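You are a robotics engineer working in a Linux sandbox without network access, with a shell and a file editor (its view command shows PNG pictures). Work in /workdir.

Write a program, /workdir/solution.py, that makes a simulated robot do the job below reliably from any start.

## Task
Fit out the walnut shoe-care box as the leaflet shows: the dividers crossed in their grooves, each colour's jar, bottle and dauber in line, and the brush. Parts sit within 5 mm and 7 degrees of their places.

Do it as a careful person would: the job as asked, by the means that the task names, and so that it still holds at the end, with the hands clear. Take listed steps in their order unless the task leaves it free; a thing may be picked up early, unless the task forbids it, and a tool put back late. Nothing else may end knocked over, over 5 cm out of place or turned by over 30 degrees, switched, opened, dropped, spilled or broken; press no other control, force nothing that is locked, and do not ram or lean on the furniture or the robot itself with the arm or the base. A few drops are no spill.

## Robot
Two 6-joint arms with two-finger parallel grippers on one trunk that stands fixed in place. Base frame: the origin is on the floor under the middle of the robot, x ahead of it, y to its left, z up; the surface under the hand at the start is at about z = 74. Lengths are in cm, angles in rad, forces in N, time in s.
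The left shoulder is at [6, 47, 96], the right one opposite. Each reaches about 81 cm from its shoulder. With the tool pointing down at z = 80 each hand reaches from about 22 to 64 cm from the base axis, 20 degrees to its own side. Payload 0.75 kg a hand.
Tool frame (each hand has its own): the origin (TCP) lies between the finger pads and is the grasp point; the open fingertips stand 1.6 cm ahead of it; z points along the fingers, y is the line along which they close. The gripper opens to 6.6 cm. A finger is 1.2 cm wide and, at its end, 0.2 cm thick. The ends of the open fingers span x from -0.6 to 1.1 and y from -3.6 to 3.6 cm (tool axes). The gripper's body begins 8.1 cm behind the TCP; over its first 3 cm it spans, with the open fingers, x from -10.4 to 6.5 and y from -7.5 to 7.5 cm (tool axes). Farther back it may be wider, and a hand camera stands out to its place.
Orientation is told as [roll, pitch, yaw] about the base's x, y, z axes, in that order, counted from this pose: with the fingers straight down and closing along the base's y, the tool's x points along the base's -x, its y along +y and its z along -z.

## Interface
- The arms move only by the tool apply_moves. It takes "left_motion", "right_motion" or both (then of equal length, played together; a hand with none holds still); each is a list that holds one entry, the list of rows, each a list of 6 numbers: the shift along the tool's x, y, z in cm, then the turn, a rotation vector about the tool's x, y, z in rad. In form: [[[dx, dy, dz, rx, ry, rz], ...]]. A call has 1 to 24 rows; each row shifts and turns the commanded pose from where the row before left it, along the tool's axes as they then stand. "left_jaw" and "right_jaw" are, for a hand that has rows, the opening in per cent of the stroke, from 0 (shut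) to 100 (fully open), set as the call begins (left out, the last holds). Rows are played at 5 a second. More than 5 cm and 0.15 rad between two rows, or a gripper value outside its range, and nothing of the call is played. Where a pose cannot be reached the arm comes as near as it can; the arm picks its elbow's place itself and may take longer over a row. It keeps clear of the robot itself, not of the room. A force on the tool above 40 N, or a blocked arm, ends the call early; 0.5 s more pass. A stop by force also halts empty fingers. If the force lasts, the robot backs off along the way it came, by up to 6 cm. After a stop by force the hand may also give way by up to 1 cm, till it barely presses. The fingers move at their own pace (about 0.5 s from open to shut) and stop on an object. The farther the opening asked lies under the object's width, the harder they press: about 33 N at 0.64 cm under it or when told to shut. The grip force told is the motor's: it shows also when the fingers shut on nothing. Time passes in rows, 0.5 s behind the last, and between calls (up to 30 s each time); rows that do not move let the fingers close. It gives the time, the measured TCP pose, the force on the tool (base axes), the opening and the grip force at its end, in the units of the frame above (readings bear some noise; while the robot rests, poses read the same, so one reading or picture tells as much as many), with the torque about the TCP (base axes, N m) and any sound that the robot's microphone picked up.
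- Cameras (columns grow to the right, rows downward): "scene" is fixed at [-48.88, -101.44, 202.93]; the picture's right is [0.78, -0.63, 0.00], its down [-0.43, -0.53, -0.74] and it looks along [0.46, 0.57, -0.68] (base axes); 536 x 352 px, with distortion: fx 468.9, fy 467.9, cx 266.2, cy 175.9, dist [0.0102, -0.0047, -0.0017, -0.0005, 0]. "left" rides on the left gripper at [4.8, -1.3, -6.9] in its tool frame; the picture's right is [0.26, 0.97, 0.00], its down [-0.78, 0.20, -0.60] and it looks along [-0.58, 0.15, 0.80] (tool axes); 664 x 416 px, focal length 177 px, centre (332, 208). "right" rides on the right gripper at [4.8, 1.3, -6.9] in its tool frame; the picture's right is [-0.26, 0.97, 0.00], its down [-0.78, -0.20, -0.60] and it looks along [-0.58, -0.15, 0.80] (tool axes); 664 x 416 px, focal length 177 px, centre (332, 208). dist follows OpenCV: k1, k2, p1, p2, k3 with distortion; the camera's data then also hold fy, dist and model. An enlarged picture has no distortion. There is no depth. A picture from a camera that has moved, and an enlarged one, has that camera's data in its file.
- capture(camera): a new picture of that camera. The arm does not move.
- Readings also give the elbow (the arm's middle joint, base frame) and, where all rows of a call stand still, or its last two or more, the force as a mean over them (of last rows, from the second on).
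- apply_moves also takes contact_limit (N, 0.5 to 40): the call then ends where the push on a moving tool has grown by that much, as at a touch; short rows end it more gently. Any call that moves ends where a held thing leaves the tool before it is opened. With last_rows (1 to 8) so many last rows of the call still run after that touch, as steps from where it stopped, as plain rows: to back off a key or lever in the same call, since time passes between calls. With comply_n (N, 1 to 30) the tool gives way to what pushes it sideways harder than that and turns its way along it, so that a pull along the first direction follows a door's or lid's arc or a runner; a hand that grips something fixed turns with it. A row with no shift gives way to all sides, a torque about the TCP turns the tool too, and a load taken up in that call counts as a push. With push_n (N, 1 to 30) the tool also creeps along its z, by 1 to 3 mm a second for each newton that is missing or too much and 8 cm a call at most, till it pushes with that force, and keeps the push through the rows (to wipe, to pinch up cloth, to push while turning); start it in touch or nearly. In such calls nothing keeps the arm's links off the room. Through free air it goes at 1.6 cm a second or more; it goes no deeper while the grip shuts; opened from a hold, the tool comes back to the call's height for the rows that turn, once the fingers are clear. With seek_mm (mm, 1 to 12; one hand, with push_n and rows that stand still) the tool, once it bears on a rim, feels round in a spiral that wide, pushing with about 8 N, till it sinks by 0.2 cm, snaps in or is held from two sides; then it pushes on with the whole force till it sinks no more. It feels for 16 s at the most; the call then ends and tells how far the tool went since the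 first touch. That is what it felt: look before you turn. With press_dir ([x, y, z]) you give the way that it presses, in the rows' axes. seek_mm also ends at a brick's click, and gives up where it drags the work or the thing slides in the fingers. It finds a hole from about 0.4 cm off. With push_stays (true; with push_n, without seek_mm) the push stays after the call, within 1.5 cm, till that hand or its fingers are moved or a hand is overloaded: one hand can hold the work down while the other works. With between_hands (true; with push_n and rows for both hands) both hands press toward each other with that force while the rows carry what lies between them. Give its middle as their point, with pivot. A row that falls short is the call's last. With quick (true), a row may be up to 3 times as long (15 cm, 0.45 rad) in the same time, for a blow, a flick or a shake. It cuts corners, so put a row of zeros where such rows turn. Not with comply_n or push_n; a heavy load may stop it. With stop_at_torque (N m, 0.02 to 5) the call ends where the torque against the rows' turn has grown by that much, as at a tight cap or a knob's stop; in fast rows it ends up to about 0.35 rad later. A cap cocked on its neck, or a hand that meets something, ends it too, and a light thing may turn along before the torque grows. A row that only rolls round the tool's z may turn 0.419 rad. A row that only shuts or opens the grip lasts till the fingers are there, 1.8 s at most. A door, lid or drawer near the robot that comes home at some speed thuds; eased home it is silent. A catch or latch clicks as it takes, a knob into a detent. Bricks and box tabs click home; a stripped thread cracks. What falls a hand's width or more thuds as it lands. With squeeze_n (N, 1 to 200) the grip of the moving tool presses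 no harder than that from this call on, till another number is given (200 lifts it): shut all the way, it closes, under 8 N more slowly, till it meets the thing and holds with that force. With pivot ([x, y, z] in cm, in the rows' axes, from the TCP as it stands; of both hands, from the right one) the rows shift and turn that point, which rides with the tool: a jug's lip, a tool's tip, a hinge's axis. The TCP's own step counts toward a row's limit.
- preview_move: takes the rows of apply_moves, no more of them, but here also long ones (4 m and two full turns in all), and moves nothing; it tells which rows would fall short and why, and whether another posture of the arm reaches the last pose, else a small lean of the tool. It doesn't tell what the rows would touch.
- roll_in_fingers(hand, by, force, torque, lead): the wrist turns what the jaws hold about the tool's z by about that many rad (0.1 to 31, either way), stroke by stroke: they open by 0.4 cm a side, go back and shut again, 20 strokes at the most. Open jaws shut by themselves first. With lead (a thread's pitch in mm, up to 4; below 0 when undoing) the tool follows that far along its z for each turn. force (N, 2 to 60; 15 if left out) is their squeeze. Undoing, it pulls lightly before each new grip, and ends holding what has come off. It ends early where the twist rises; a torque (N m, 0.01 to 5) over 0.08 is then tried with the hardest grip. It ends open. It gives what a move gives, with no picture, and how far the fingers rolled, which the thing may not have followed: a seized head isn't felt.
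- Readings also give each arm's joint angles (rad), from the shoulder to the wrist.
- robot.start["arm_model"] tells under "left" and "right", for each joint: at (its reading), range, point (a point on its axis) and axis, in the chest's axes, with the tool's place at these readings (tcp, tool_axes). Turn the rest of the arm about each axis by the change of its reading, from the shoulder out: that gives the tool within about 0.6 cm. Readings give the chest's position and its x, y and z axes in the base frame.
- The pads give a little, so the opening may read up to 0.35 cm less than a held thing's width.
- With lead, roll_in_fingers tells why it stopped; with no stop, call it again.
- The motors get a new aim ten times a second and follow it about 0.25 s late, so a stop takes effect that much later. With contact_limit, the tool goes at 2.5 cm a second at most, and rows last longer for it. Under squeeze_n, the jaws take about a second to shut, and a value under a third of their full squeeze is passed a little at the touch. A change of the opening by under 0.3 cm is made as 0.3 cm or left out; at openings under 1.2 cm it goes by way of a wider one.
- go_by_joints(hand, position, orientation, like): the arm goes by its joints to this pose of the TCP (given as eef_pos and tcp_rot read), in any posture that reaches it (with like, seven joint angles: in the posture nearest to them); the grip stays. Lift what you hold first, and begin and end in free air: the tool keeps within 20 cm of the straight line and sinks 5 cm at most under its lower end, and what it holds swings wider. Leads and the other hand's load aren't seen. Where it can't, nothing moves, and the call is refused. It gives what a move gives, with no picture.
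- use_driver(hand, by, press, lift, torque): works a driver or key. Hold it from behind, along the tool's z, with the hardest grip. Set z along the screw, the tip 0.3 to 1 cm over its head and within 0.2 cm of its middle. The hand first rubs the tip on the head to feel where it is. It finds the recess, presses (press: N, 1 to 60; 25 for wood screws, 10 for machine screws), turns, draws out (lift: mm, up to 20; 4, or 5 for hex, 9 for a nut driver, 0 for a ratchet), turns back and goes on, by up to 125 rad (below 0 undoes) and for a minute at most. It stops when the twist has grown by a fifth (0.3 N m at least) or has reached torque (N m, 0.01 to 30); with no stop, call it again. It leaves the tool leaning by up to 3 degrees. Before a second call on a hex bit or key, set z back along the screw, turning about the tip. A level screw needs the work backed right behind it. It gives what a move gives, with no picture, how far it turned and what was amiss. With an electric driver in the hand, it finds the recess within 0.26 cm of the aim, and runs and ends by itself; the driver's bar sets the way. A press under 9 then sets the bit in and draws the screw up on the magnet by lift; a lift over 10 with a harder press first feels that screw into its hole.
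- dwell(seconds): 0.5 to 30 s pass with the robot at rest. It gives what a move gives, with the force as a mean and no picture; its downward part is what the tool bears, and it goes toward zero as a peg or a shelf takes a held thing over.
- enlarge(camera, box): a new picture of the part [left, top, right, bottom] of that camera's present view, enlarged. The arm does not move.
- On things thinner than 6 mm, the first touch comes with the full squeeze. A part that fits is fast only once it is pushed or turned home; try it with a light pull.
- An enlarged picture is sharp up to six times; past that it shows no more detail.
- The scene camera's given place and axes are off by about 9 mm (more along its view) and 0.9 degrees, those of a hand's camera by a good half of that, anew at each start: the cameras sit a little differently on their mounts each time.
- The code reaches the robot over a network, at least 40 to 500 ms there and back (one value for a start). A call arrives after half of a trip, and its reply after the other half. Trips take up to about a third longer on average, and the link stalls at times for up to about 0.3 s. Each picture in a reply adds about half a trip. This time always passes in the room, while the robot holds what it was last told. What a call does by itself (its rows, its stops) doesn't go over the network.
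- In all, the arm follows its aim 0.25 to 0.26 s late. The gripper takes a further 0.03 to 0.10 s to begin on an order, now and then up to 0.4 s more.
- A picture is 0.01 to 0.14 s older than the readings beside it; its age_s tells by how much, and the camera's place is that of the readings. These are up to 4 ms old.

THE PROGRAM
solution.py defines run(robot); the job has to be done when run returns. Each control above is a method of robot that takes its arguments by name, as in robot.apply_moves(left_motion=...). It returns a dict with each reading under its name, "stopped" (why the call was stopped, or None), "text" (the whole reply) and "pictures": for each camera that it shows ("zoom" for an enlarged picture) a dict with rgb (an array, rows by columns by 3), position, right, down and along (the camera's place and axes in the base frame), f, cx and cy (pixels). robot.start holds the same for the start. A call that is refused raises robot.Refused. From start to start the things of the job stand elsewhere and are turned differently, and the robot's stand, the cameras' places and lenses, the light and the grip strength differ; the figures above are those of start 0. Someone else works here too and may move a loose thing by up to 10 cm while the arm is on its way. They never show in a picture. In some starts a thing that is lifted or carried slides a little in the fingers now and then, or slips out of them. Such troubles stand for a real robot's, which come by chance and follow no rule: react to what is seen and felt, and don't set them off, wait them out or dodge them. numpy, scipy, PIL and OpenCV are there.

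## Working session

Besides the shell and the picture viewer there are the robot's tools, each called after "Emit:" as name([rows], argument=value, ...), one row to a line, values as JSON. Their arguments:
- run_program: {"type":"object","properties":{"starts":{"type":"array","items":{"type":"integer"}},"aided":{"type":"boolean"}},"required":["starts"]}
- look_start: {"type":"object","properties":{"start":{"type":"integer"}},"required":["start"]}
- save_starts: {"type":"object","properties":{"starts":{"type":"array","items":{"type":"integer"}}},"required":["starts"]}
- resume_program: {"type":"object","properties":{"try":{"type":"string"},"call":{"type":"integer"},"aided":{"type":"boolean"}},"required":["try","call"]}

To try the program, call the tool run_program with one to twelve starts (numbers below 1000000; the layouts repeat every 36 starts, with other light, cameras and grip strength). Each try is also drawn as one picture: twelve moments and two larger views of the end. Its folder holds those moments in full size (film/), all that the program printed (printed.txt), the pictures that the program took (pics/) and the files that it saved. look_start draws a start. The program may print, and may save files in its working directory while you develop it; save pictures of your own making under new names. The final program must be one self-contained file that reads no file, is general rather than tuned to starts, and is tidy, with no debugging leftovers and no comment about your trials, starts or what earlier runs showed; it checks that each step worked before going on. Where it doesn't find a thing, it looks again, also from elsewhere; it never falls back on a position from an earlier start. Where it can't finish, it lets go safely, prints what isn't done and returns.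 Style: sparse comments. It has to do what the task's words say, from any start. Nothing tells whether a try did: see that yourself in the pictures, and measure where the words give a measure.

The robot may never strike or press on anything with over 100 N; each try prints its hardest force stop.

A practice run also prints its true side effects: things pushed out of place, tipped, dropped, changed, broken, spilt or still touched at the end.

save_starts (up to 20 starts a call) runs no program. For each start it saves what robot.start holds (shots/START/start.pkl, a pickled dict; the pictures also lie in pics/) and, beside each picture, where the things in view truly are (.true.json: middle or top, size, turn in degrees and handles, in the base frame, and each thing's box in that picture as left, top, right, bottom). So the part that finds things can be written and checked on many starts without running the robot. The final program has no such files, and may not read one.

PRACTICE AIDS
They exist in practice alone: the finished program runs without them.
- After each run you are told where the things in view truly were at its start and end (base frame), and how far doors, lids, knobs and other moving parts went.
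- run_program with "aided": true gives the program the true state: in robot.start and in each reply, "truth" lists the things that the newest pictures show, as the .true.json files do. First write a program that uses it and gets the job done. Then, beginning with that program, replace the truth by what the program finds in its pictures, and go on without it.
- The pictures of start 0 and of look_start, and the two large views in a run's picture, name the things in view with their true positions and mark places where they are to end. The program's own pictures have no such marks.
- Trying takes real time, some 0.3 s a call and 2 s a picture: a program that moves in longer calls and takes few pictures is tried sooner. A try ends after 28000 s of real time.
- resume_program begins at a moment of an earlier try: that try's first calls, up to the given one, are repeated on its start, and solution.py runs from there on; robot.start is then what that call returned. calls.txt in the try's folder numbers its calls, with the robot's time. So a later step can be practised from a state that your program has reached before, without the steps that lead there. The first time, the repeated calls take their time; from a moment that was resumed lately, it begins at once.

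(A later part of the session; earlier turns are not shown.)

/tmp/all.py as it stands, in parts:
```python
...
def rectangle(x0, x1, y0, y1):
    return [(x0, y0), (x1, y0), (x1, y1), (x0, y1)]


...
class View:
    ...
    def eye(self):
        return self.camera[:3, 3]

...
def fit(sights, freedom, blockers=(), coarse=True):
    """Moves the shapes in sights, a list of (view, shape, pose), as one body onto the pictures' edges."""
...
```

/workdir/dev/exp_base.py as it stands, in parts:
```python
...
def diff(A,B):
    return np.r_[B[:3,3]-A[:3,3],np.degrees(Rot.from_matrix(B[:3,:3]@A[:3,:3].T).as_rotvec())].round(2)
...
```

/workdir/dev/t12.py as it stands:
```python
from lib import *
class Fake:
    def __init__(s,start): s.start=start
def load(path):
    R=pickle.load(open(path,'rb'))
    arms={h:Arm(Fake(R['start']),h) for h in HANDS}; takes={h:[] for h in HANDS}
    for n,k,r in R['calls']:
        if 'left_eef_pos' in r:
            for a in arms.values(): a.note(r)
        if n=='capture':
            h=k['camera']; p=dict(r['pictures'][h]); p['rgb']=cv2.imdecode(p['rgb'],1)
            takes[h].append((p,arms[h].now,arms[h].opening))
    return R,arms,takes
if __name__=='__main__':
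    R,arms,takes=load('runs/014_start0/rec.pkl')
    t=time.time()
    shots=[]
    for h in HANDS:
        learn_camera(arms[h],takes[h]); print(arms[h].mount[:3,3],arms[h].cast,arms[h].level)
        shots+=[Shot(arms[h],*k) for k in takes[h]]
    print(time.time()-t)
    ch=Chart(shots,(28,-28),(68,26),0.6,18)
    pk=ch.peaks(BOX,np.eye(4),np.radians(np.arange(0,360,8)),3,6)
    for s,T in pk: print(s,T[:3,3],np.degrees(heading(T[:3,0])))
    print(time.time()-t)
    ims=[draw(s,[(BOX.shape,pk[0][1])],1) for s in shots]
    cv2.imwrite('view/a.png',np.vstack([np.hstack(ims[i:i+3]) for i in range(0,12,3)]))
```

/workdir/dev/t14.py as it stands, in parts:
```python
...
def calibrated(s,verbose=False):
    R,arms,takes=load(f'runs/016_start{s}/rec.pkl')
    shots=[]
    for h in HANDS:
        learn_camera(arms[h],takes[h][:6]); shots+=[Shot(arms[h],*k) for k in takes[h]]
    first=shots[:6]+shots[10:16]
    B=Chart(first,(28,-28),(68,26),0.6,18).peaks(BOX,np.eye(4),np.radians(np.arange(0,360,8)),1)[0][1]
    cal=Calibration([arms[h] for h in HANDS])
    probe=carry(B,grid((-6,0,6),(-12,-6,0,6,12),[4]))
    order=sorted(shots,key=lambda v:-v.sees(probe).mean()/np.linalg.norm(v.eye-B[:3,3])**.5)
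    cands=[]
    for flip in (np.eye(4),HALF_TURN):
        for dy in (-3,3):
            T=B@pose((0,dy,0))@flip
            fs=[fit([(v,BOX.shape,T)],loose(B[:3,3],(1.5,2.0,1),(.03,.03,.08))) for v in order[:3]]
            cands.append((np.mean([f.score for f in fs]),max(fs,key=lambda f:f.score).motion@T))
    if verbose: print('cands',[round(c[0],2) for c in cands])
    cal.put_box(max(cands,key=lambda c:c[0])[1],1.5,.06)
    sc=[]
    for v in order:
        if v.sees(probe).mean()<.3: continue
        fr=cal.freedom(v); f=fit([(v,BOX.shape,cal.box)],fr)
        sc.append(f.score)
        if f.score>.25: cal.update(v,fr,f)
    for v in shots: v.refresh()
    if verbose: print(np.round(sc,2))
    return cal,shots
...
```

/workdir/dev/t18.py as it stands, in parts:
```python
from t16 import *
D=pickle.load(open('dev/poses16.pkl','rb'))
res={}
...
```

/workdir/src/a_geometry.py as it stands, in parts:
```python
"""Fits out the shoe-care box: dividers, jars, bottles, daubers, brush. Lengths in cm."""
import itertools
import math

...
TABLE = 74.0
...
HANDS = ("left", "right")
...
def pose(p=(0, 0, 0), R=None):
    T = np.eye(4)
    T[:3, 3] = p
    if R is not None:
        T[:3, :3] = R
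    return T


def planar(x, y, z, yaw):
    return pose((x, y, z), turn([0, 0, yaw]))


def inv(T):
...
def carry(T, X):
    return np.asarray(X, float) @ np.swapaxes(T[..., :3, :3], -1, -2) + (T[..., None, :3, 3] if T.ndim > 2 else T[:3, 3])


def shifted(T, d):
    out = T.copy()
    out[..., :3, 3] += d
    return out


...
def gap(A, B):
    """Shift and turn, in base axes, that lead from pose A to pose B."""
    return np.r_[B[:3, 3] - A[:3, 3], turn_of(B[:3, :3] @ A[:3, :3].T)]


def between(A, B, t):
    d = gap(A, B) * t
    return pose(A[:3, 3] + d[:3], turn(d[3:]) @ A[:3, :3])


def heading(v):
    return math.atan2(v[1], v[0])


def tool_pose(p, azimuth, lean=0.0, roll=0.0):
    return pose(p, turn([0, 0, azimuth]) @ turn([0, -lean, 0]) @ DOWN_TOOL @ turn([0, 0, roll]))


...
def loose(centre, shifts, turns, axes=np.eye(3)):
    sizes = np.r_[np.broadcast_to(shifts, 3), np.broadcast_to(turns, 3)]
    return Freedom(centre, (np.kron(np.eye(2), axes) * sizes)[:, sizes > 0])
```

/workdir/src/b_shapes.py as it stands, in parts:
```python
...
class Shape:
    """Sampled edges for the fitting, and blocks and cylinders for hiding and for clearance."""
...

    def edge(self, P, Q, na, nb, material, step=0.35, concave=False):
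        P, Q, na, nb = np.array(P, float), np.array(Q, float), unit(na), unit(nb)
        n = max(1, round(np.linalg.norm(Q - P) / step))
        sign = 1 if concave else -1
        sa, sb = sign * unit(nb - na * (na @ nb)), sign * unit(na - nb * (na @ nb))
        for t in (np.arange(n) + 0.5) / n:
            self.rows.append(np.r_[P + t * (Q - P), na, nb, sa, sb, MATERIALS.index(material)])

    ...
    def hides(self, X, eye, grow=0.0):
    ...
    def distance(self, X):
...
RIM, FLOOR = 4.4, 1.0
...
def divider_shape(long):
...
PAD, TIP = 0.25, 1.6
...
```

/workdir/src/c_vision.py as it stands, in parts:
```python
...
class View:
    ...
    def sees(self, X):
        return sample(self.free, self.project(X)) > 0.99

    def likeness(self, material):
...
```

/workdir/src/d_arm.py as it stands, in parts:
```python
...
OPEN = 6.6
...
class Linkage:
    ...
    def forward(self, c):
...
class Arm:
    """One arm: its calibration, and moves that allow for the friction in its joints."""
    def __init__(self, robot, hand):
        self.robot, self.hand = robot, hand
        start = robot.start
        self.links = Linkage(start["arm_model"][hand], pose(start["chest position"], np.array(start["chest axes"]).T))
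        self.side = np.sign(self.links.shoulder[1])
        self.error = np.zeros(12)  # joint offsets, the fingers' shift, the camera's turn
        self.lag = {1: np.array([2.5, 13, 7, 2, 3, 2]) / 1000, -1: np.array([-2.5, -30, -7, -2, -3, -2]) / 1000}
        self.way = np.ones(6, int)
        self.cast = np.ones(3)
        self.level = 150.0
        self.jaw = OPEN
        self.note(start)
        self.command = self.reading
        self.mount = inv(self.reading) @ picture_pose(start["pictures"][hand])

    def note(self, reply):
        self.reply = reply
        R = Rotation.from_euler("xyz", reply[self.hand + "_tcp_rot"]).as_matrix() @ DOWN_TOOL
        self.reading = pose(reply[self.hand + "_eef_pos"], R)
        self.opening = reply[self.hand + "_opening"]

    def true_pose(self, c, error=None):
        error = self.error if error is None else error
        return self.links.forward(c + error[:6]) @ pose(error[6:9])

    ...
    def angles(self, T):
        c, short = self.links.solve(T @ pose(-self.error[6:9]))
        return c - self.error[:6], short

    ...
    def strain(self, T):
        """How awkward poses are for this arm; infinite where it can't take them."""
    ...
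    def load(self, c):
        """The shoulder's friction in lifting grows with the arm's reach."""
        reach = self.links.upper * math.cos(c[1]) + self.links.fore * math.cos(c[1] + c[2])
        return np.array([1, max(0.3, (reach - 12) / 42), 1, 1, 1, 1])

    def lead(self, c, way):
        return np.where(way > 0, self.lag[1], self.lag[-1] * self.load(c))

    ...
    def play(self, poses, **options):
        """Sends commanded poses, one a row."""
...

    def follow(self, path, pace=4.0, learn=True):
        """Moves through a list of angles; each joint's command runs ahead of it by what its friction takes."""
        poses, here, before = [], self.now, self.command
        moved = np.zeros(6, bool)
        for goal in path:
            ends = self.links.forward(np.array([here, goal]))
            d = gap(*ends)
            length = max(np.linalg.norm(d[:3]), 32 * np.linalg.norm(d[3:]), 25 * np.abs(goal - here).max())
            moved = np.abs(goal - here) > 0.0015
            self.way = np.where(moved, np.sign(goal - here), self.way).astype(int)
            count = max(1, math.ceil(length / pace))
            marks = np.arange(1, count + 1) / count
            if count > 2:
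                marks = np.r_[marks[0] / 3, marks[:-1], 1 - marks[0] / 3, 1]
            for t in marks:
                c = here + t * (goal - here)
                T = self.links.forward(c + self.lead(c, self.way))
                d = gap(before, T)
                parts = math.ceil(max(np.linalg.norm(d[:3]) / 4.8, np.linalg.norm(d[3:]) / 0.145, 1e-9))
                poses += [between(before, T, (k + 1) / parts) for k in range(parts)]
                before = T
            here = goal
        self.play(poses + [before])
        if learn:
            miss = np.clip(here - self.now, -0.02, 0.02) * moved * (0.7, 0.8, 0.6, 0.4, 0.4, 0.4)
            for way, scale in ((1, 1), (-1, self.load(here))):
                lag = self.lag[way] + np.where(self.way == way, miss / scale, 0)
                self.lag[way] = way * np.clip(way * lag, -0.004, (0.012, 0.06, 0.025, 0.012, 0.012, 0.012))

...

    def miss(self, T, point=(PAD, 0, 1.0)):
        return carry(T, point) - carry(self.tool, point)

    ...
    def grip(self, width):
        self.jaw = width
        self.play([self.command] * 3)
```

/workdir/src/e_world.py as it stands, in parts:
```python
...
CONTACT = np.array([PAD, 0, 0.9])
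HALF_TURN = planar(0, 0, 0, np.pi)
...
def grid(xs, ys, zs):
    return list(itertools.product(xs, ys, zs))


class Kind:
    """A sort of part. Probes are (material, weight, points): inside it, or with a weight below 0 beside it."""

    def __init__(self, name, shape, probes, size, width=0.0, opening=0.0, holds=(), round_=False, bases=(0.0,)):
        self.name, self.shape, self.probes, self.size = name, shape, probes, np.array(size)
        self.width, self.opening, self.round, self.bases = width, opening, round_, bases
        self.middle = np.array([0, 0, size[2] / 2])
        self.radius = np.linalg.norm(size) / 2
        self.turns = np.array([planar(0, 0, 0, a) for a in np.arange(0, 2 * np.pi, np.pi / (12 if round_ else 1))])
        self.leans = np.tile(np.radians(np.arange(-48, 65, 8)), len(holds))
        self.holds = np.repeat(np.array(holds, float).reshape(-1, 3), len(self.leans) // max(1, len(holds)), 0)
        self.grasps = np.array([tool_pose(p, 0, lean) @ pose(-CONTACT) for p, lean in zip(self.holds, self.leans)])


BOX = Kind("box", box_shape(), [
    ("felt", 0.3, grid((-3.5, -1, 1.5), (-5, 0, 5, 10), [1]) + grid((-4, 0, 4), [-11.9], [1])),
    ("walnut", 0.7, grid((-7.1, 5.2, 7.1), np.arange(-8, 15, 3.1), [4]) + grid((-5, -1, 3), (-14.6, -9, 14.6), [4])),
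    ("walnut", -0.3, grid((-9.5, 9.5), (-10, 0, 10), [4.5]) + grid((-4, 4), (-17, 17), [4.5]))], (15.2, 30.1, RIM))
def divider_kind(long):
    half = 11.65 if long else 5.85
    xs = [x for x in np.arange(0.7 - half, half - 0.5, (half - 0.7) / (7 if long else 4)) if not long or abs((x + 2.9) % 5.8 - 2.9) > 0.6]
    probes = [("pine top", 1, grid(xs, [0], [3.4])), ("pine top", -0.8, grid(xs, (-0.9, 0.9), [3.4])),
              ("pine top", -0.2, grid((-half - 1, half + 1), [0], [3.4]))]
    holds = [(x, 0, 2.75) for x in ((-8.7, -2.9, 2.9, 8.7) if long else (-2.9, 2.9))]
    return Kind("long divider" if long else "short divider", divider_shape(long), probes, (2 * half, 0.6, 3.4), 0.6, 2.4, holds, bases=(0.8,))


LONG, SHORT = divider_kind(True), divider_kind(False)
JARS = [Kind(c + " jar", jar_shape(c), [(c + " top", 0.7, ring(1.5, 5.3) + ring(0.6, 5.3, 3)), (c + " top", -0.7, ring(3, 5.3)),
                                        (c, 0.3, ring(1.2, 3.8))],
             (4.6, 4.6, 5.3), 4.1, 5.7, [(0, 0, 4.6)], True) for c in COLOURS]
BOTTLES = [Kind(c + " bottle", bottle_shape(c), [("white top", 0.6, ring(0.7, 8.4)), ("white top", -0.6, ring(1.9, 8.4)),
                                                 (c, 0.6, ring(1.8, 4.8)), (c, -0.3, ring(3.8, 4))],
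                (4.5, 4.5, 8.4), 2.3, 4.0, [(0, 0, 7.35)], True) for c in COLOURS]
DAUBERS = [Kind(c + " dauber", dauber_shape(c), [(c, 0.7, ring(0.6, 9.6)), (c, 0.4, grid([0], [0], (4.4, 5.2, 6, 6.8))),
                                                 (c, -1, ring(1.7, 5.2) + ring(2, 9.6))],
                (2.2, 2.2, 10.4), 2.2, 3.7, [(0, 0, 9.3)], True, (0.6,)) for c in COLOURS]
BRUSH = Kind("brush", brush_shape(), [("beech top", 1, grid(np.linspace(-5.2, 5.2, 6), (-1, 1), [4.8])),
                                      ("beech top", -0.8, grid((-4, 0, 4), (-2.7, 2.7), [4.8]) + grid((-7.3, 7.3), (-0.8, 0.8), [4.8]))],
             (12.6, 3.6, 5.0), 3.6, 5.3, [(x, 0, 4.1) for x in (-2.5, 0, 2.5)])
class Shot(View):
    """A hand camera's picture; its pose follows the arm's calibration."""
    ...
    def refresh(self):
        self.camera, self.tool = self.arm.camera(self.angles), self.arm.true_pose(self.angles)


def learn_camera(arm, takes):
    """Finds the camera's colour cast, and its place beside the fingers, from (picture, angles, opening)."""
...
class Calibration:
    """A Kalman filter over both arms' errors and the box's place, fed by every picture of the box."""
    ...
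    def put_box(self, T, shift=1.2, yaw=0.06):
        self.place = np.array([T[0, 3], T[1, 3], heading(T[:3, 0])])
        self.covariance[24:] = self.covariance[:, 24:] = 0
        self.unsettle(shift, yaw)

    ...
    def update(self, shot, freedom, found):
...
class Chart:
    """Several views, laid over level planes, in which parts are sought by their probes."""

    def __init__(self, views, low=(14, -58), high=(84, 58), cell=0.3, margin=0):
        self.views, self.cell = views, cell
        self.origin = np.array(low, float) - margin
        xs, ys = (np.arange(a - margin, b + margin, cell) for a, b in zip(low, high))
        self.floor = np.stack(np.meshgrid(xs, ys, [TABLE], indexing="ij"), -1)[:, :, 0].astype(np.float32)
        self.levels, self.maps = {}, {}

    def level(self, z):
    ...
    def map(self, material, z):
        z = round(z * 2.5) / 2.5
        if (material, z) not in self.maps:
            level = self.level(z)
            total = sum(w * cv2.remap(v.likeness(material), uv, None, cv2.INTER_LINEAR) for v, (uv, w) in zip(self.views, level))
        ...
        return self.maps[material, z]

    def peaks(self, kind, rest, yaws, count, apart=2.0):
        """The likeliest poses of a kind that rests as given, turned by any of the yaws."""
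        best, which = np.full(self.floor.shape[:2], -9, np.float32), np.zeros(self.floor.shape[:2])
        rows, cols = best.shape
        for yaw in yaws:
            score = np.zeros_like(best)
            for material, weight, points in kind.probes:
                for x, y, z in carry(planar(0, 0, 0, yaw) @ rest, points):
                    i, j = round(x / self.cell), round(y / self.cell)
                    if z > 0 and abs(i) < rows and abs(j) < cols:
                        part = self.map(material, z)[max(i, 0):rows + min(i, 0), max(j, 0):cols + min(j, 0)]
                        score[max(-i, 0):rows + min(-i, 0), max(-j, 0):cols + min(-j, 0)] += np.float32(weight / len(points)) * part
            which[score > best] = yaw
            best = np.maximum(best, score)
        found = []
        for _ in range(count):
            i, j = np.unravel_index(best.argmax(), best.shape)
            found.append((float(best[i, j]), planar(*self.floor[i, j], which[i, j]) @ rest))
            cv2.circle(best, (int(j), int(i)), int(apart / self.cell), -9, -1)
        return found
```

```bash
cd /workdir && python3 - <<'E'
p='/workdir/src/d_arm.py'; s=open(p).read()
a=s.index('    def follow(self'); b=s.index('    def miss(self')
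s=s[:a]+'''    def drive(self, commands):
        """Sends commanded angles, one set a row, with rows between where a step is too long."""
        poses, before = [], self.command
        for T in self.links.forward(commands):
            d = gap(before, T)
            parts = math.ceil(max(np.linalg.norm(d[:3]) / 4.8, np.linalg.norm(d[3:]) / 0.145, 1e-9))
            poses += [between(before, T, (k + 1) / parts) for k in range(parts)]
            before = T
        self.play(poses)

    def follow(self, path, pace=4.0, learn=True):
        """Moves through a list of angles; each joint's command runs ahead of it by what its friction takes."""
        path = np.vstack([self.now, path])
        steps = np.diff(path, axis=0)
        lengths = np.maximum(np.linalg.norm(np.diff(self.links.forward(path)[:, :3, 3], axis=0), axis=1),
                             np.maximum(28 * np.linalg.norm(steps, axis=1), 1e-6))
        along, marks = np.r_[0, np.cumsum(lengths)], [0.0]
        while marks[-1] < along[-1]:
            marks.append(marks[-1] + min(pace, 0.3 * pace + 0.7 * marks[-1], 0.15 * pace + 0.45 * (along[-1] - marks[-1])))
        rows = np.array([np.interp(marks, along, joint) for joint in path.T]).T
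        commands, anchor, moved = [], rows[0], np.zeros(6, bool)
        for c in rows[1:]:
            turned = np.abs(c - anchor) > 0.001
            self.way = np.where(turned, np.sign(c - anchor), self.way).astype(int)
            anchor, moved = np.where(turned, c, anchor), moved | turned
            commands.append(c + self.lead(c, self.way))
        self.drive(commands + commands[-1:])
        if learn:
            miss = np.clip(path[-1] - self.now, -0.02, 0.02) * moved * (0.6, 0.7, 0.5, 0.3, 0.3, 0.3)
            for way, scale in ((1, 1), (-1, self.load(path[-1]))):
                lag = self.lag[way] + np.where(self.way == way, miss / scale, 0)
                self.lag[way] = way * np.clip(way * lag, -0.002, (0.012, 0.06, 0.025, 0.012, 0.012, 0.012))

    def glide(self, T, pace=2.0, learn=True):
        """Moves the tool along a straight line to a true pose."""
        here = self.tool
        count = 1 + int(np.linalg.norm(T[:3, 3] - here[:3, 3]) / 1.5)
        self.follow(self.angles(np.array([between(here, T, (k + 1) / count) for k in range(count)]))[0], pace, learn)

'''+s[b:]
s=s.replace("        self.jaw = OPEN\n        self.note(start)","        self.jaw, self.held = OPEN, None\n        self.note(start)")
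s=s.replace('''        self.play([self.command] * 3)''','''        self.play([self.command] * 2)''')
open(p,'w').write(s)
E
cat > src/f_bench.py <<'E'


# ---------------------------------------------------------------- the bench as the pictures show it

SURVEY = [((33, 8, 100), -10, 10), ((52, 8, 99), -25, 22), ((44, 14, 100), -65, 15),
          ((54, 36, 99), -45, 5), ((44, 30, 99), 15, 12), ((30, 30, 101), 0, 0)]
STOCK = [LONG] + [SHORT] * 3 + BOTTLES + JARS + DAUBERS + [BRUSH]


def gripper_balls(side, opening):
    """Rows of x, y, z and radius in the tool's frame."""
    balls = [(4.9, -1.3 * side, -7.9, 1.9), (3.5, -1.0 * side, -10.0, 1.6), (-5, 0, -10.8, 2.8), (-8, 0, -10.8, 2.8),
             (0, 0, -9.6, 2.6), (0, 0, -14, 4), (0, 0, -19, 4), (-5, 0, -15, 3)]
    for sign in (1, -1):
        balls += [(0, sign * (opening / 2 + 2.6), -6, 2.3), (0, sign * 5.2, -9.6, 2.6)]
        for d in (0.05, 0.8, 1.7, 2.8, 4.0, 5.2):
            r = 0.05 + 0.15 * d
            for x in np.linspace(r - 0.5 - 0.326 * d, 0.5 + 0.227 * d - r, 2 if d < 1 else 3):
                balls.append((PAD + x, sign * (opening / 2 + 0.06 + 0.239 * d), TIP - d, r))
    return np.array(balls)


class Part:
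    """A part's pose is kept in the box's frame while it is in the box, and is None while it is held or lost."""

    def __init__(self, kind):
        self.kind, self.T, self.boxed, self.seat = kind, None, False, None


class Bench:
    def __init__(self, robot):
        self.robot = robot
        self.arms = [Arm(robot, hand) for hand in HANDS]
        self.calibration = Calibration(self.arms)
        self.parts, self.racks = [Part(kind) for kind in STOCK], []
        self.ground = None

    @property
    def box(self):
        return self.calibration.box

    def where(self, part):
        return self.box @ part.T if part.boxed else part.T

    def put(self, part, T, box=None):
        local = inv(self.box if box is None else box) @ T
        part.boxed = bool((np.abs(carry(local, part.kind.middle)[:2]) < BOX.size[:2] / 2).all())
        part.T = local if part.boxed else T

    def things(self, without=None):
        """Shapes and poses of all that is known to stand on the table."""
        parts = [(p.kind.shape, self.where(p)) for p in self.parts if p.T is not None and p is not without]
        return parts + self.racks + ([(BOX.shape, self.box)] if self.calibration.place.any() else [])

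    def room(self, poses, balls, without=None):
        """For each pose, the balls' least distance from known things, and their depth in what may be a thing."""
        X = carry(poses, balls[:, :3]).reshape(-1, 3)
        radii = np.tile(balls[:, 3], len(X) // len(balls))
        free = X[:, 2] - TABLE
        for shape, T in self.things(without):
            local = carry(inv(T), X)
            near = np.flatnonzero((np.abs(local - shape.centre) < shape.extent + 3 + radii[:, None]).all(1))
            free[near] = np.minimum(free[near], shape.distance(local[near]))
        depth = (self.ground.height(X) if self.ground else 12) + TABLE + radii - X[:, 2]
        return (free - radii).reshape(-1, len(balls)).min(1), np.maximum(depth.reshape(-1, len(balls)).max(1), 0)

    def travel(self, arm, goal):
        """Takes the arm to the goal's angles, as low over everything as is safe."""
        balls = gripper_balls(arm.side, max(arm.opening, arm.jaw))
        if arm.held:
            part, grasp = arm.held
            balls = np.vstack([balls, np.c_[carry(inv(grasp), part.kind.balls[:, :3]), part.kind.balls[:, 3]]])
        start = arm.now
        line = arm.true_pose(np.linspace(start, goal, 2 + int(np.abs(goal - start).max() / 0.04)))
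        heights, routes = line[:, 2, 3].copy(), []
        apart = np.linalg.norm(line[:, None, :2, 3] - line[[0, -1], :2, 3], axis=2).min(1)
        for rise in np.arange(0, 22, 1.5):
            line[:, 2, 3] = np.maximum(heights, min(heights[0], heights[-1]) + rise)
            path = arm.angles(line)[0]
            free, depth = self.room(arm.true_pose(path), balls)
            lack = np.maximum(np.minimum(0.6 + 0.6 * apart, 2.0) - free, 0).max()
            routes.append((30 * lack + 3 * (depth * np.minimum(apart / 4, 1)).max() + rise, rise, path, line[:, 2, 3] - heights))
            if routes[-1][0] == rise:
                break
        _, _, path, raised = min(routes, key=lambda route: route[:2])
        if raised[0] > 1:
            arm.glide(arm.true_pose(path[0]), 3.0)
        if raised[-1] > 1:
            arm.follow(path[1:])
            arm.glide(arm.true_pose(goal), 3.0)
        else:
            arm.follow(np.vstack([path[1:], goal]))

    def park(self, arm):
        goal = arm.angles(tool_pose((30, 42 * arm.side, 106), -0.2 * arm.side, 0.1))[0]
        if np.abs(arm.now - goal).max() > 0.15:
            self.travel(arm, goal)

    def call(self, arm):
        """Clears the table for this arm."""
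        for other in self.arms:
            if other is not arm:
                self.park(other)

    def take(self, arm):
        return self.robot.capture(camera=arm.hand)["pictures"][arm.hand], arm.now, arm.opening

    def shoot(self, arm):
        return Shot(arm, *self.take(arm))

    def vantage(self, arm, target, distance, tried=()):
        """Angles from which the camera sees the target well, unlike those tried, and what they cost."""
        radial = heading(target - arm.links.shoulder)
        choices = itertools.product(np.radians(np.arange(-90, 91, 18)), np.radians(np.arange(-10, 51, 12)), (-0.8, 0, 0.8), (0, 5))
        T = np.array([tool_pose(target, radial + a, lean, roll) @ pose((-2.5, 0, -distance - more)) for a, lean, roll, more in choices])
        c, cost = arm.angles(T)[0], arm.strain(T) + 0.1 * (np.linalg.norm(T[:, :3, 3] - target, axis=1) - distance)
        free, depth = self.room(T, gripper_balls(arm.side, OPEN))
        cost += 10 * np.maximum(2.8 - free, 0) + depth
        eyes = (T @ arm.mount)[:, :3, 3]
        for shape, where in self.things():
            back = inv(where)
            if shape.distance(carry(back, target)[None])[0] > 0.2:
                cost += 1.5 * shape.hides(np.tile(carry(back, target), (len(T), 1)), carry(back, eyes))
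        for other in tried:
            cost += 4 * np.exp(-((c - other) ** 2).sum(1) / 0.8)
        return c[cost.argmin()], cost.min()

    def view(self, arm, target, distance, shots=()):
        """A picture of the target from a new side, or None if this arm can't take one."""
        goal, cost = self.vantage(arm, np.array(target), distance, [s.angles for s in shots if s.arm is arm])
        if cost > 12:
            return None
        self.call(arm)
        self.travel(arm, goal)
        return self.shoot(arm)

    def blockers(self, shot, without=None):
        held = shot.arm.held
        return self.things(without) + ([(held[0].kind.shape, shot.tool @ inv(held[1]))] if held and held[0] is not without else [])

    def box_share(self, shot):
        return shot.sees(carry(self.box, grid((-7, 0, 7), (-14, -7, 0, 7, 14), [RIM]))).mean()

    def see_box(self, shot):
        """Refines the calibration by a picture, and gives the box's pose as it appears there."""
        blockers = [(shape, T) for shape, T in self.blockers(shot) if shape is not BOX.shape]
        freedom = self.calibration.freedom(shot)
        found = fit([(shot, BOX.shape, self.box)], freedom, blockers)
        print("   box fit", round(found.score, 2), found.count, gap(self.box, found.motion @ self.box).round(3))  # dbg
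        if found.score < 0.3 or found.count < 40:
            return None
        appears = inv(shot.camera) @ found.motion @ self.box
        self.calibration.update(shot, freedom, found)
        return shot.camera @ appears

    def find_box(self, shots):
        chart = Chart(shots, (10, -46), (86, 44), 0.6)
        self.calibration.put_box(chart.peaks(BOX, np.eye(4), np.radians(np.arange(0, 360, 8)), 1)[0][1])
        rough, guesses = self.box, []
        shots = sorted(shots, key=lambda s: -self.box_share(s) / np.linalg.norm(s.eye - rough[:3, 3]) ** 0.5)
        for flip, along in itertools.product((np.eye(4), HALF_TURN), (-3, 3)):
            T = rough @ pose((0, along, 0)) @ flip
            fits = [fit([(s, BOX.shape, T)], loose(rough[:3, 3], (1.5, 2, 1), (0.03, 0.03, 0.08))) for s in shots[:3]]
            guesses.append((np.mean([f.score for f in fits]), max(fits, key=lambda f: f.score).motion @ T))
        self.calibration.put_box(max(guesses, key=lambda guess: guess[0])[1], 1.5)
        return sum(self.see_box(s) is not None for s in shots if self.box_share(s) > 0.3) > 1

    def measure(self, part, T, shots, shift=0.4, tilt=0.0):
        """Fits a part, near T, to the pictures that show it best."""
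        kind, blockers = part.kind, self.things(part)
        X = carry(T, grid(*[(-a / 2.5, a / 2.5) for a in kind.size[:2]], kind.size[2] * np.array([0.4, 1])))

        def worth(shot):
            seen = shot.sees(X)
            for shape, where in blockers:
                seen &= ~shape.hides(carry(inv(where), X), carry(inv(where), shot.eye))
            return seen.mean() ** 2 / np.linalg.norm(shot.eye - T[:3, 3])

        upright = abs(T[2, 2]) > 0.9
        freedom = loose(carry(T, kind.middle), (shift, shift, 0.12 + 4 * tilt), (tilt, tilt, 0 if kind.round and upright else shift / 8))
        best = sorted(shots, key=worth)[:-5:-1]
        found = fit([(s, kind.shape, T) for s in best if s is best[0] or worth(s) > 0.005], freedom, blockers)
        return found.score * min(1, found.count / 25), found.motion @ T

    def crowded(self, part, T):
        X = carry(T, part.kind.balls[:, :3])
        return any((shape.distance(carry(inv(where), X)) < 0).mean() > 0.25 for shape, where in self.things(part))

    def find(self, part, chart):
        """Looks for a part all over a chart."""
        kind, guesses = part.kind, []
        yaws = [0] if kind.round else np.arange(0, np.pi, 0.8 / kind.size[0])
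        for likely, T in chart.peaks(kind, pose((0, 0, kind.bases[0])), yaws, 14 if kind is SHORT else 5):
            if likely > 0.4 and not self.crowded(part, T):
                score, T = self.measure(part, T, chart.views)
                guesses.append((likely + 1.5 * score, score, T))
                if len(guesses) == 4:
                    break
        total, score, T = max(guesses, key=lambda guess: guess[0], default=(0, 0, None))
        print("   find", kind.name, round(total, 2), round(score, 2), None if T is None else T[:3, 3].round(1))  # dbg
        if total > kind.sure and score > 0.25:
            self.put(part, T)
        return part.T is not None

    def survey(self):
        shots = []
        for arm in self.arms:
            self.call(arm)
            takes = []
            for (x, y, z), azimuth, lean in SURVEY:
                self.travel(arm, arm.angles(tool_pose((x, y * arm.side, z), math.radians(azimuth) * arm.side, math.radians(lean)))[0])
                takes.append(self.take(arm))
            learn_camera(arm, takes)
            shots += [Shot(arm, *take) for take in takes]
        found = self.find_box(shots)
        for arm in self.arms[::-1]:
            near = []
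            for offset in ((0, 0, 3), (0, 0, 3), (0, 0, 3), (10, 14 * arm.side, 3)):
                shot = self.view(arm, self.box[:3, 3] + offset, 20, near)
                if shot:
                    near.append(shot)
                    if self.box_share(shot) > 0.3:
                        self.see_box(shot)
            shots += near
        if not found and not self.find_box(shots):
            return False
        for shot in shots:
            shot.refresh()
        chart = Chart(shots)
        self.ground = Ground(chart, self.box)
        for part in self.parts:
            self.find(part, chart)
        self.racks = [(p.kind.rack, shifted(p.T, (0, 0, TABLE - p.T[2, 3]))) for p in self.parts if p.T is not None and p.kind.rack]
        self.ground.explain(self.things())
        return True
E
python3 - <<'E'
p='/workdir/src/e_world.py'; s=open(p).read()
s=s.replace('''    def __init__(self, views, low=(14, -58), high=(84, 58), cell=0.3, margin=0):
        self.views, self.cell = views, cell
        self.origin = np.array(low, float) - margin
        xs, ys = (np.arange(a - margin, b + margin, cell) for a, b in zip(low, high))
''','''    def __init__(self, views, low=(14, -62), high=(86, 62), cell=0.3):
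        self.views, self.cell = views, cell
        xs, ys = (np.arange(a, b, cell) for a, b in zip(low, high))
''').replace('''        self.levels, self.maps = {}, {}
''','''        self.levels, self.maps, self.front = {}, {}, 0.0
''').replace('''        found = []
        for _ in range(count):''','''        best[self.floor[..., 0] < self.front] = -9
        found = []
        for _ in range(count):''')
s+='''

class Ground:
    """The bare table, and how high the unknown things on it can be: no view passes through them."""

    def __init__(self, chart, box):
        self.floor, self.cell = chart.floor, chart.cell
        self.bare = (chart.map("table", 0) > 0.6).astype(np.uint8)
        rows = cv2.blur(self.bare.mean(1)[:, None], (1, 9))[:, 0]
        self.front = chart.front = self.floor[np.argmax(rows > 0.5 * rows.max()), 0, 0] + 1
        self.relief, solid = np.zeros(self.bare.shape, np.float32), self.floor[..., 0] > self.front
        for z in np.arange(0, 13, 1.6):
            through = sum((w > 0.1) * cv2.remap(v.likeness("table"), uv, None, cv2.INTER_LINEAR) ** 2
                          for v, (uv, w) in zip(chart.views, chart.level(z)))
            solid &= through < 0.7
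            self.relief[solid] = z + 1.6
        self.relief = cv2.morphologyEx(self.relief, cv2.MORPH_OPEN, np.ones((7, 7)))
        leaflet = (self.floor[..., 0] - box[0, 3] - 19) / 0.55
        self.relief = np.clip(np.maximum(self.relief, leaflet), 0, 28).astype(np.float32)

    def explain(self, things):
        for shape, T in things:
            X = carry(inv(T), self.floor)
            self.relief[(np.abs(X - shape.centre)[..., :2] < shape.extent[:2] + 2.5).all(-1)] = 0
        self.relief = cv2.dilate(self.relief, np.ones((7, 7)))

    def cells(self, X):
        return tuple(np.clip(np.rint((X[:, :2] - self.floor[0, 0, :2]) / self.cell), 0, np.array(self.bare.shape) - 1).astype(int).T)

    def height(self, X):
        return self.relief[self.cells(X)]
'''
a=s.index('class Kind:'); b=s.index('BOX = Kind')
s=s[:a]+'''def block(*size):
    s = Shape()
    s.blocks = [((-size[0] / 2, -size[1] / 2, 0), (size[0] / 2, size[1] / 2, size[2]))]
    return s


class Kind:
    """A sort of part. Probes are (material, weight, points): inside it, or with a weight below 0 beside it."""

    def __init__(self, name, shape, probes, size, width=0.0, opening=0.0, holds=(), base=0.0, rack=None, sure=1.3):
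        self.name, self.shape, self.probes, self.size = name, shape, probes, np.array(size)
        self.width, self.opening, self.bases, self.rack, self.sure = width, opening, (base,), rack, sure
        self.round = size[0] == size[1]
        self.middle = np.array([0, 0, size[2] / 2])
        r = size[1] / 2
        self.balls = np.array([(x, 0, z, r) for x in np.linspace(r - size[0] / 2, size[0] / 2 - r, 1 if self.round else 9)
                               for z in np.linspace(r, size[2] - r, 4 if self.round else 2)])
        self.turns = np.array([planar(0, 0, 0, a) for a in np.arange(0, 2 * np.pi, np.pi / (12 if self.round else 1))])
        self.leans = np.tile(np.radians(np.arange(-48, 65, 8)), len(holds))
        self.holds = np.repeat(np.array(holds, float).reshape(-1, 3), len(self.leans) // max(1, len(holds)), 0)
        self.grasps = np.array([tool_pose(p, 0, lean) @ pose(-CONTACT) for p, lean in zip(self.holds, self.leans)])


'''+s[b:]
s=s.replace('''    return Kind("long divider" if long else "short divider", divider_shape(long), probes, (2 * half, 0.6, 3.4), 0.6, 2.4, holds, bases=(0.8,))''','''    return Kind("long divider" if long else "short divider", divider_shape(long), probes, (2 * half, 0.6, 3.4), 0.6, 2.4, holds,
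                0.8, block(1.3 * half, 2.0, 2.0), 1.2)''')
s=s.replace("[(0, 0, 4.6)], True)","[(0, 0, 4.6)])").replace("[(0, 0, 7.35)], True)","[(0, 0, 7.35)], sure=1.25)").replace("[(0, 0, 9.3)], True, (0.6,))","[(0, 0, 9.3)], 0.6, block(4.2, 4.2, 3.0), 1.0)")
open(p,'w').write(s)
p='/workdir/src/b_shapes.py'; s=open(p).read()
s=s.replace('''    def edge(self, P, Q''','''    @functools.cached_property
    def bounds(self):
        solids = self.blocks + [((-r, -r, z0), (r, r, z1)) for r, z0, z1 in self.cylinders]
        return np.array([np.min(solids, (0, 1)), np.max(solids, (0, 1))])

    @functools.cached_property
    def centre(self):
        return self.bounds.mean(0)

    @functools.cached_property
    def extent(self):
        return self.bounds[1] - self.centre

    def edge(self, P, Q''',1)
open(p,'w').write(s)
p='/workdir/src/a_geometry.py'; s=open(p).read()
s=s.replace("import itertools\n","import functools\nimport itertools\n")
open(p,'w').write(s)
E
cat > dev/t19.py <<'E'
from t12 import *
import io,contextlib
D=pickle.load(open('dev/poses16.pkl','rb'))
def bench_of(s):
    R,arms,takes=load(f'runs/016_start{s}/rec.pkl')
    b=Bench(Fake(R['start'])); shots=[]
    for a in b.arms:
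        learn_camera(a,takes[a.hand][:6]); shots+=[Shot(a,*k) for k in takes[a.hand]]
    b.find_box(shots)
    for v in shots: v.refresh()
    chart=Chart(shots); b.ground=Ground(chart,b.box)
    for p in b.parts: b.find(p,chart)
    b.racks=[(p.kind.rack,shifted(p.T,(0,0,TABLE-p.T[2,3]))) for p in b.parts if p.T is not None and p.kind.rack]
    b.ground.explain(b.things())
    return b,shots
if __name__=='__main__':
  ims=[]; G={}
  for s in range(1,13):
    t=time.time()
    with contextlib.redirect_stdout(io.StringIO()) as f: b,shots=bench_of(s)
    A=b.box@inv(D[s][0])
    errs=[99 if p.T is None else min(np.linalg.norm((A@T)[:2,3]-p.T[:2,3]) for n,T in D[s][1] if n==p.kind.name) for p in b.parts]
    print(s,round(time.time()-t,1),'front',round(float(b.ground.front),1),'maxerr',round(max(errs),2),[p.kind.name for p,e in zip(b.parts,errs) if e>.5],' '.join(l.split()[-5 if '[ ' not in l else -6] for l in f.getvalue().splitlines() if 'find' in l and 0))
    im=cv2.applyColorMap(np.clip(b.ground.relief*16,0,255).astype(np.uint8),cv2.COLORMAP_JET); im[(b.ground.bare>0)&(b.ground.relief==0)]=(200,200,200)
    ims.append(im[::-1,::-1]); G[s]=b.ground.__dict__
  cv2.imwrite('view/a.png',np.vstack([np.hstack(ims[i:i+4]) for i in range(0,12,4)]))
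  pickle.dump(G,open('dev/grounds.pkl','wb'))
E
python3 dev/t19.py
```

```text
1 11.6 front 17.4 maxerr 0.07 [] 
2 12.1 front 17.7 maxerr 0.04 [] 
3 11.4 front 17.7 maxerr 0.04 [] 
4 11.8 front 17.4 maxerr 0.03 [] 
5 11.2 front 16.8 maxerr 0.05 [] 
6 11.0 front 18.0 maxerr 0.05 [] 
7 11.4 front 17.7 maxerr 0.04 [] 
8 11.7 front 17.7 maxerr 0.06 [] 
9 11.5 front 16.8 maxerr 0.07 [] 
10 10.9 front 17.1 maxerr 0.08 [] 
11 10.7 front 17.1 maxerr 0.11 [] 
12 10.5 front 17.4 maxerr 0.06 [] 
```

View /workdir/view/a.png

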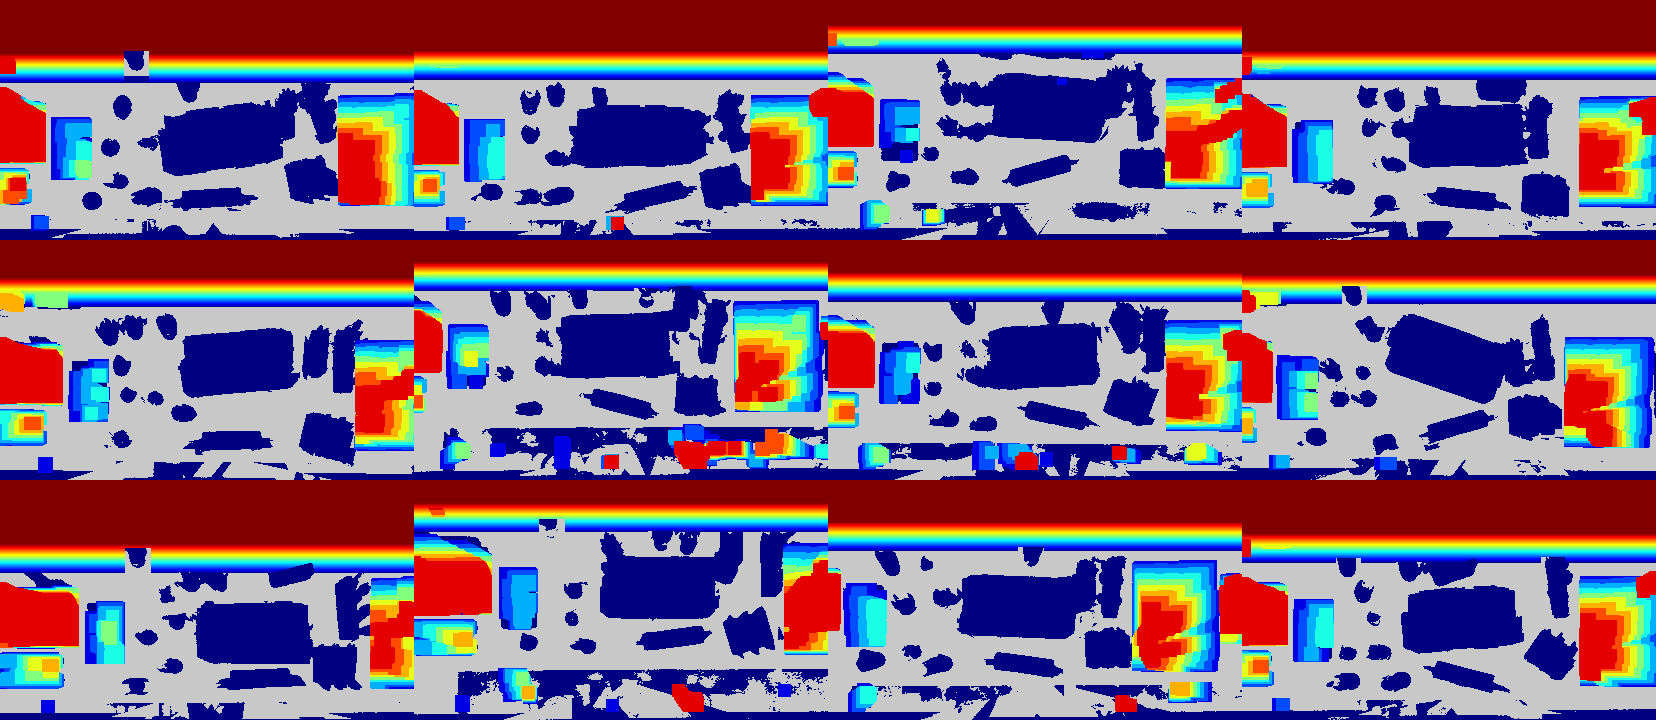

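```bash
cd /workdir && python3 - <<'E'
p='/workdir/src/e_world.py'; s=open(p).read()
a=s.index('        rows = cv2.blur(self.bare'); b=s.index('        leaflet = ')
s=s[:a]+'''        self.relief, solid = np.zeros(self.bare.shape, np.float32), self.floor[..., 0] > box[0, 3] - 18
        for z in np.arange(0, 13, 1.6):
            through = sum((w > 0.1) * cv2.remap(v.likeness("table"), uv, None, cv2.INTER_LINEAR) ** 2
                          for v, (uv, w) in zip(chart.views, chart.level(z)))
            solid &= through < 0.7
            self.relief[solid] = z + 1.6
        hues = [(cv2.remap(v.hues, uv, None, cv2.INTER_LINEAR) * np.float32([8, 8, 4]), w) for v, (uv, w) in zip(chart.views, chart.level(1.2))]
        agree, total = 0, 1e-3
        for (a, wa), (b, wb) in itertools.combinations(hues, 2):
            agree, total = agree + wa * wb * np.exp(-cv2.transform((a - b) ** 2, np.ones((1, 3)))), total + wa * wb
        flat = cv2.blur(agree / total, (9, 9)) > 0.45
        self.relief = cv2.morphologyEx(np.where(flat, np.minimum(self.relief, 2), self.relief), cv2.MORPH_OPEN, np.ones((9, 9)))
'''+s[b:]
s=s.replace("        self.levels, self.maps, self.front = {}, {}, 0.0\n","        self.levels, self.maps = {}, {}\n").replace("        best[self.floor[..., 0] < self.front] = -9\n","")
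s=s.replace("low=(14, -62)","low=(18, -62)")
open(p,'w').write(s)
E
python3 dev/t19.py
```

```text
Traceback (most recent call last):
  File "/workdir/dev/t19.py", line 23, in <module>
    print(s,round(time.time()-t,1),'front',round(float(b.ground.front),1),'maxerr',round(max(errs),2),[p.kind.name for p,e in zip(b.parts,errs) if e>.5],' '.join(l.split()[-5 if '[ ' not in l else -6] for l in f.getvalue().splitlines() if 'find' in l and 0))
                                                       ^^^^^^^^^^^^^^
AttributeError: 'Ground' object has no attribute 'front'
```

View /workdir/view/a.png

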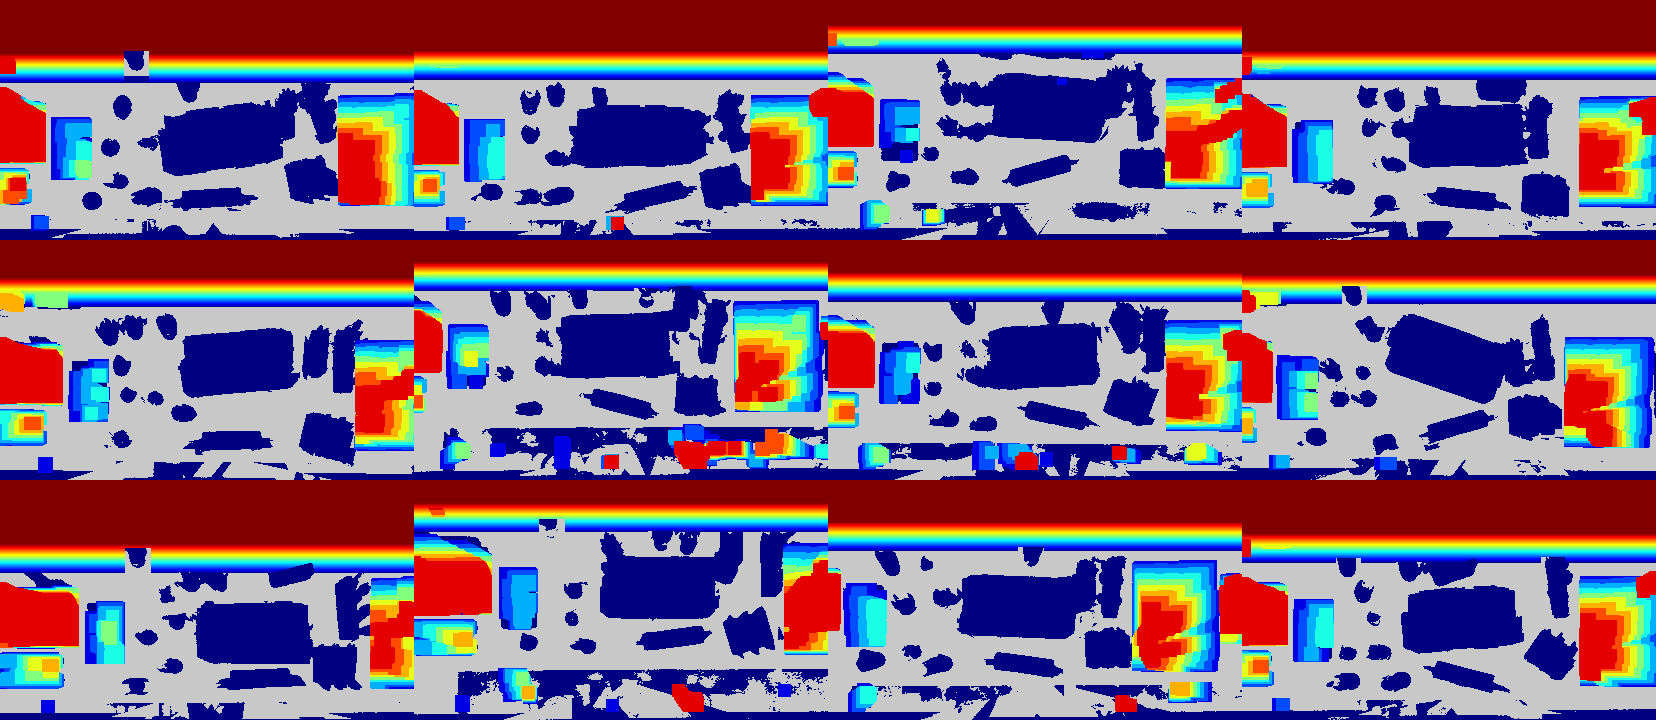

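```bash
cd /workdir && sed -i "s/'front',round(float(b.ground.front),1),//; s/,' '.join(l.split.*and 0))/)/" dev/t19.py && sed -i "s/cv2.imwrite('view\/a.png',np.vstack(\[np.hstack(ims\[i:i+4\]) for i in range(0,12,4)\]))/cv2.imwrite('view\/a.png',cv2.resize(np.vstack([np.hstack(ims[i:i+4]) for i in range(0,12,4)]),None,fx=.6,fy=.6))/" dev/t19.py && python3 dev/t19.py | tr '\n' ';'
```

```text
1 12.2 maxerr 99 ['black dauber'];2 11.4 maxerr 0.04 [];3 10.8 maxerr 99 ['black dauber'];4 10.9 maxerr 0.03 [];5 10.3 maxerr 99 ['black dauber'];6 10.4 maxerr 99 ['black dauber'];7 10.8 maxerr 99 ['black dauber'];8 10.9 maxerr 99 ['black dauber'];9 10.7 maxerr 0.07 [];10 10.9 maxerr 0.08 [];11 10.5 maxerr 0.1 [];12 10.7 maxerr 0.06 [];
```

View /workdir/view/a.png

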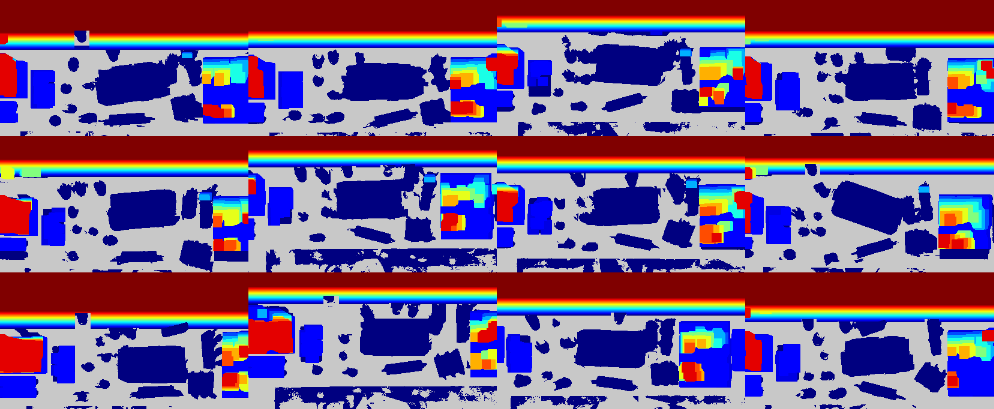

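```bash
cd /workdir && python3 - <<'E'
p='/workdir/src/e_world.py'; s=open(p).read()
a=s.index('        hues = [(cv2.remap'); b=s.index('        leaflet = ')
s=s[:a]+'''        for z in (1.2, 2.4, 3.6):
            self.relief = np.where(chart.agreement(z) > 0.45, np.minimum(self.relief, z + 0.8), self.relief)
        self.relief = cv2.morphologyEx(self.relief, cv2.MORPH_OPEN, np.ones((13, 13)))
'''+s[b:]
s=s.replace('''    def peaks(self''','''    def agreement(self, z):
        """How alike the views are in a level plane; they agree where a surface lies in it."""
        hues = [(cv2.remap(v.hues, uv, None, cv2.INTER_LINEAR) * np.float32([7, 7, 3]), w) for v, (uv, w) in zip(self.views, self.level(z))]
        alike, total = 0, 1e-3
        for (a, wa), (b, wb) in itertools.combinations(hues, 2):
            alike, total = alike + wa * wb * np.exp(-cv2.transform((a - b) ** 2, np.ones((1, 3)))), total + wa * wb
        return cv2.blur(alike / total, (9, 9))

    def peaks(self''')
s=s.replace('''        found = []
        for _ in range(count):''','''        cv2.rectangle(best, (0, 0), (cols - 1, rows - 1), -9, int(6 / self.cell))
        found = []
        for _ in range(count):''')
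open(p,'w').write(s)
E
python3 dev/t19.py | tr '\n' ';'
```

```text
1 12.8 maxerr 0.07 [];2 12.3 maxerr 0.04 [];3 12.4 maxerr 0.04 [];4 11.9 maxerr 0.03 [];5 12.0 maxerr 0.05 [];6 11.7 maxerr 0.05 [];7 11.8 maxerr 0.04 [];8 12.2 maxerr 0.05 [];9 12.1 maxerr 0.07 [];10 11.9 maxerr 0.08 [];11 12.1 maxerr 0.1 [];12 12.4 maxerr 0.06 [];
```

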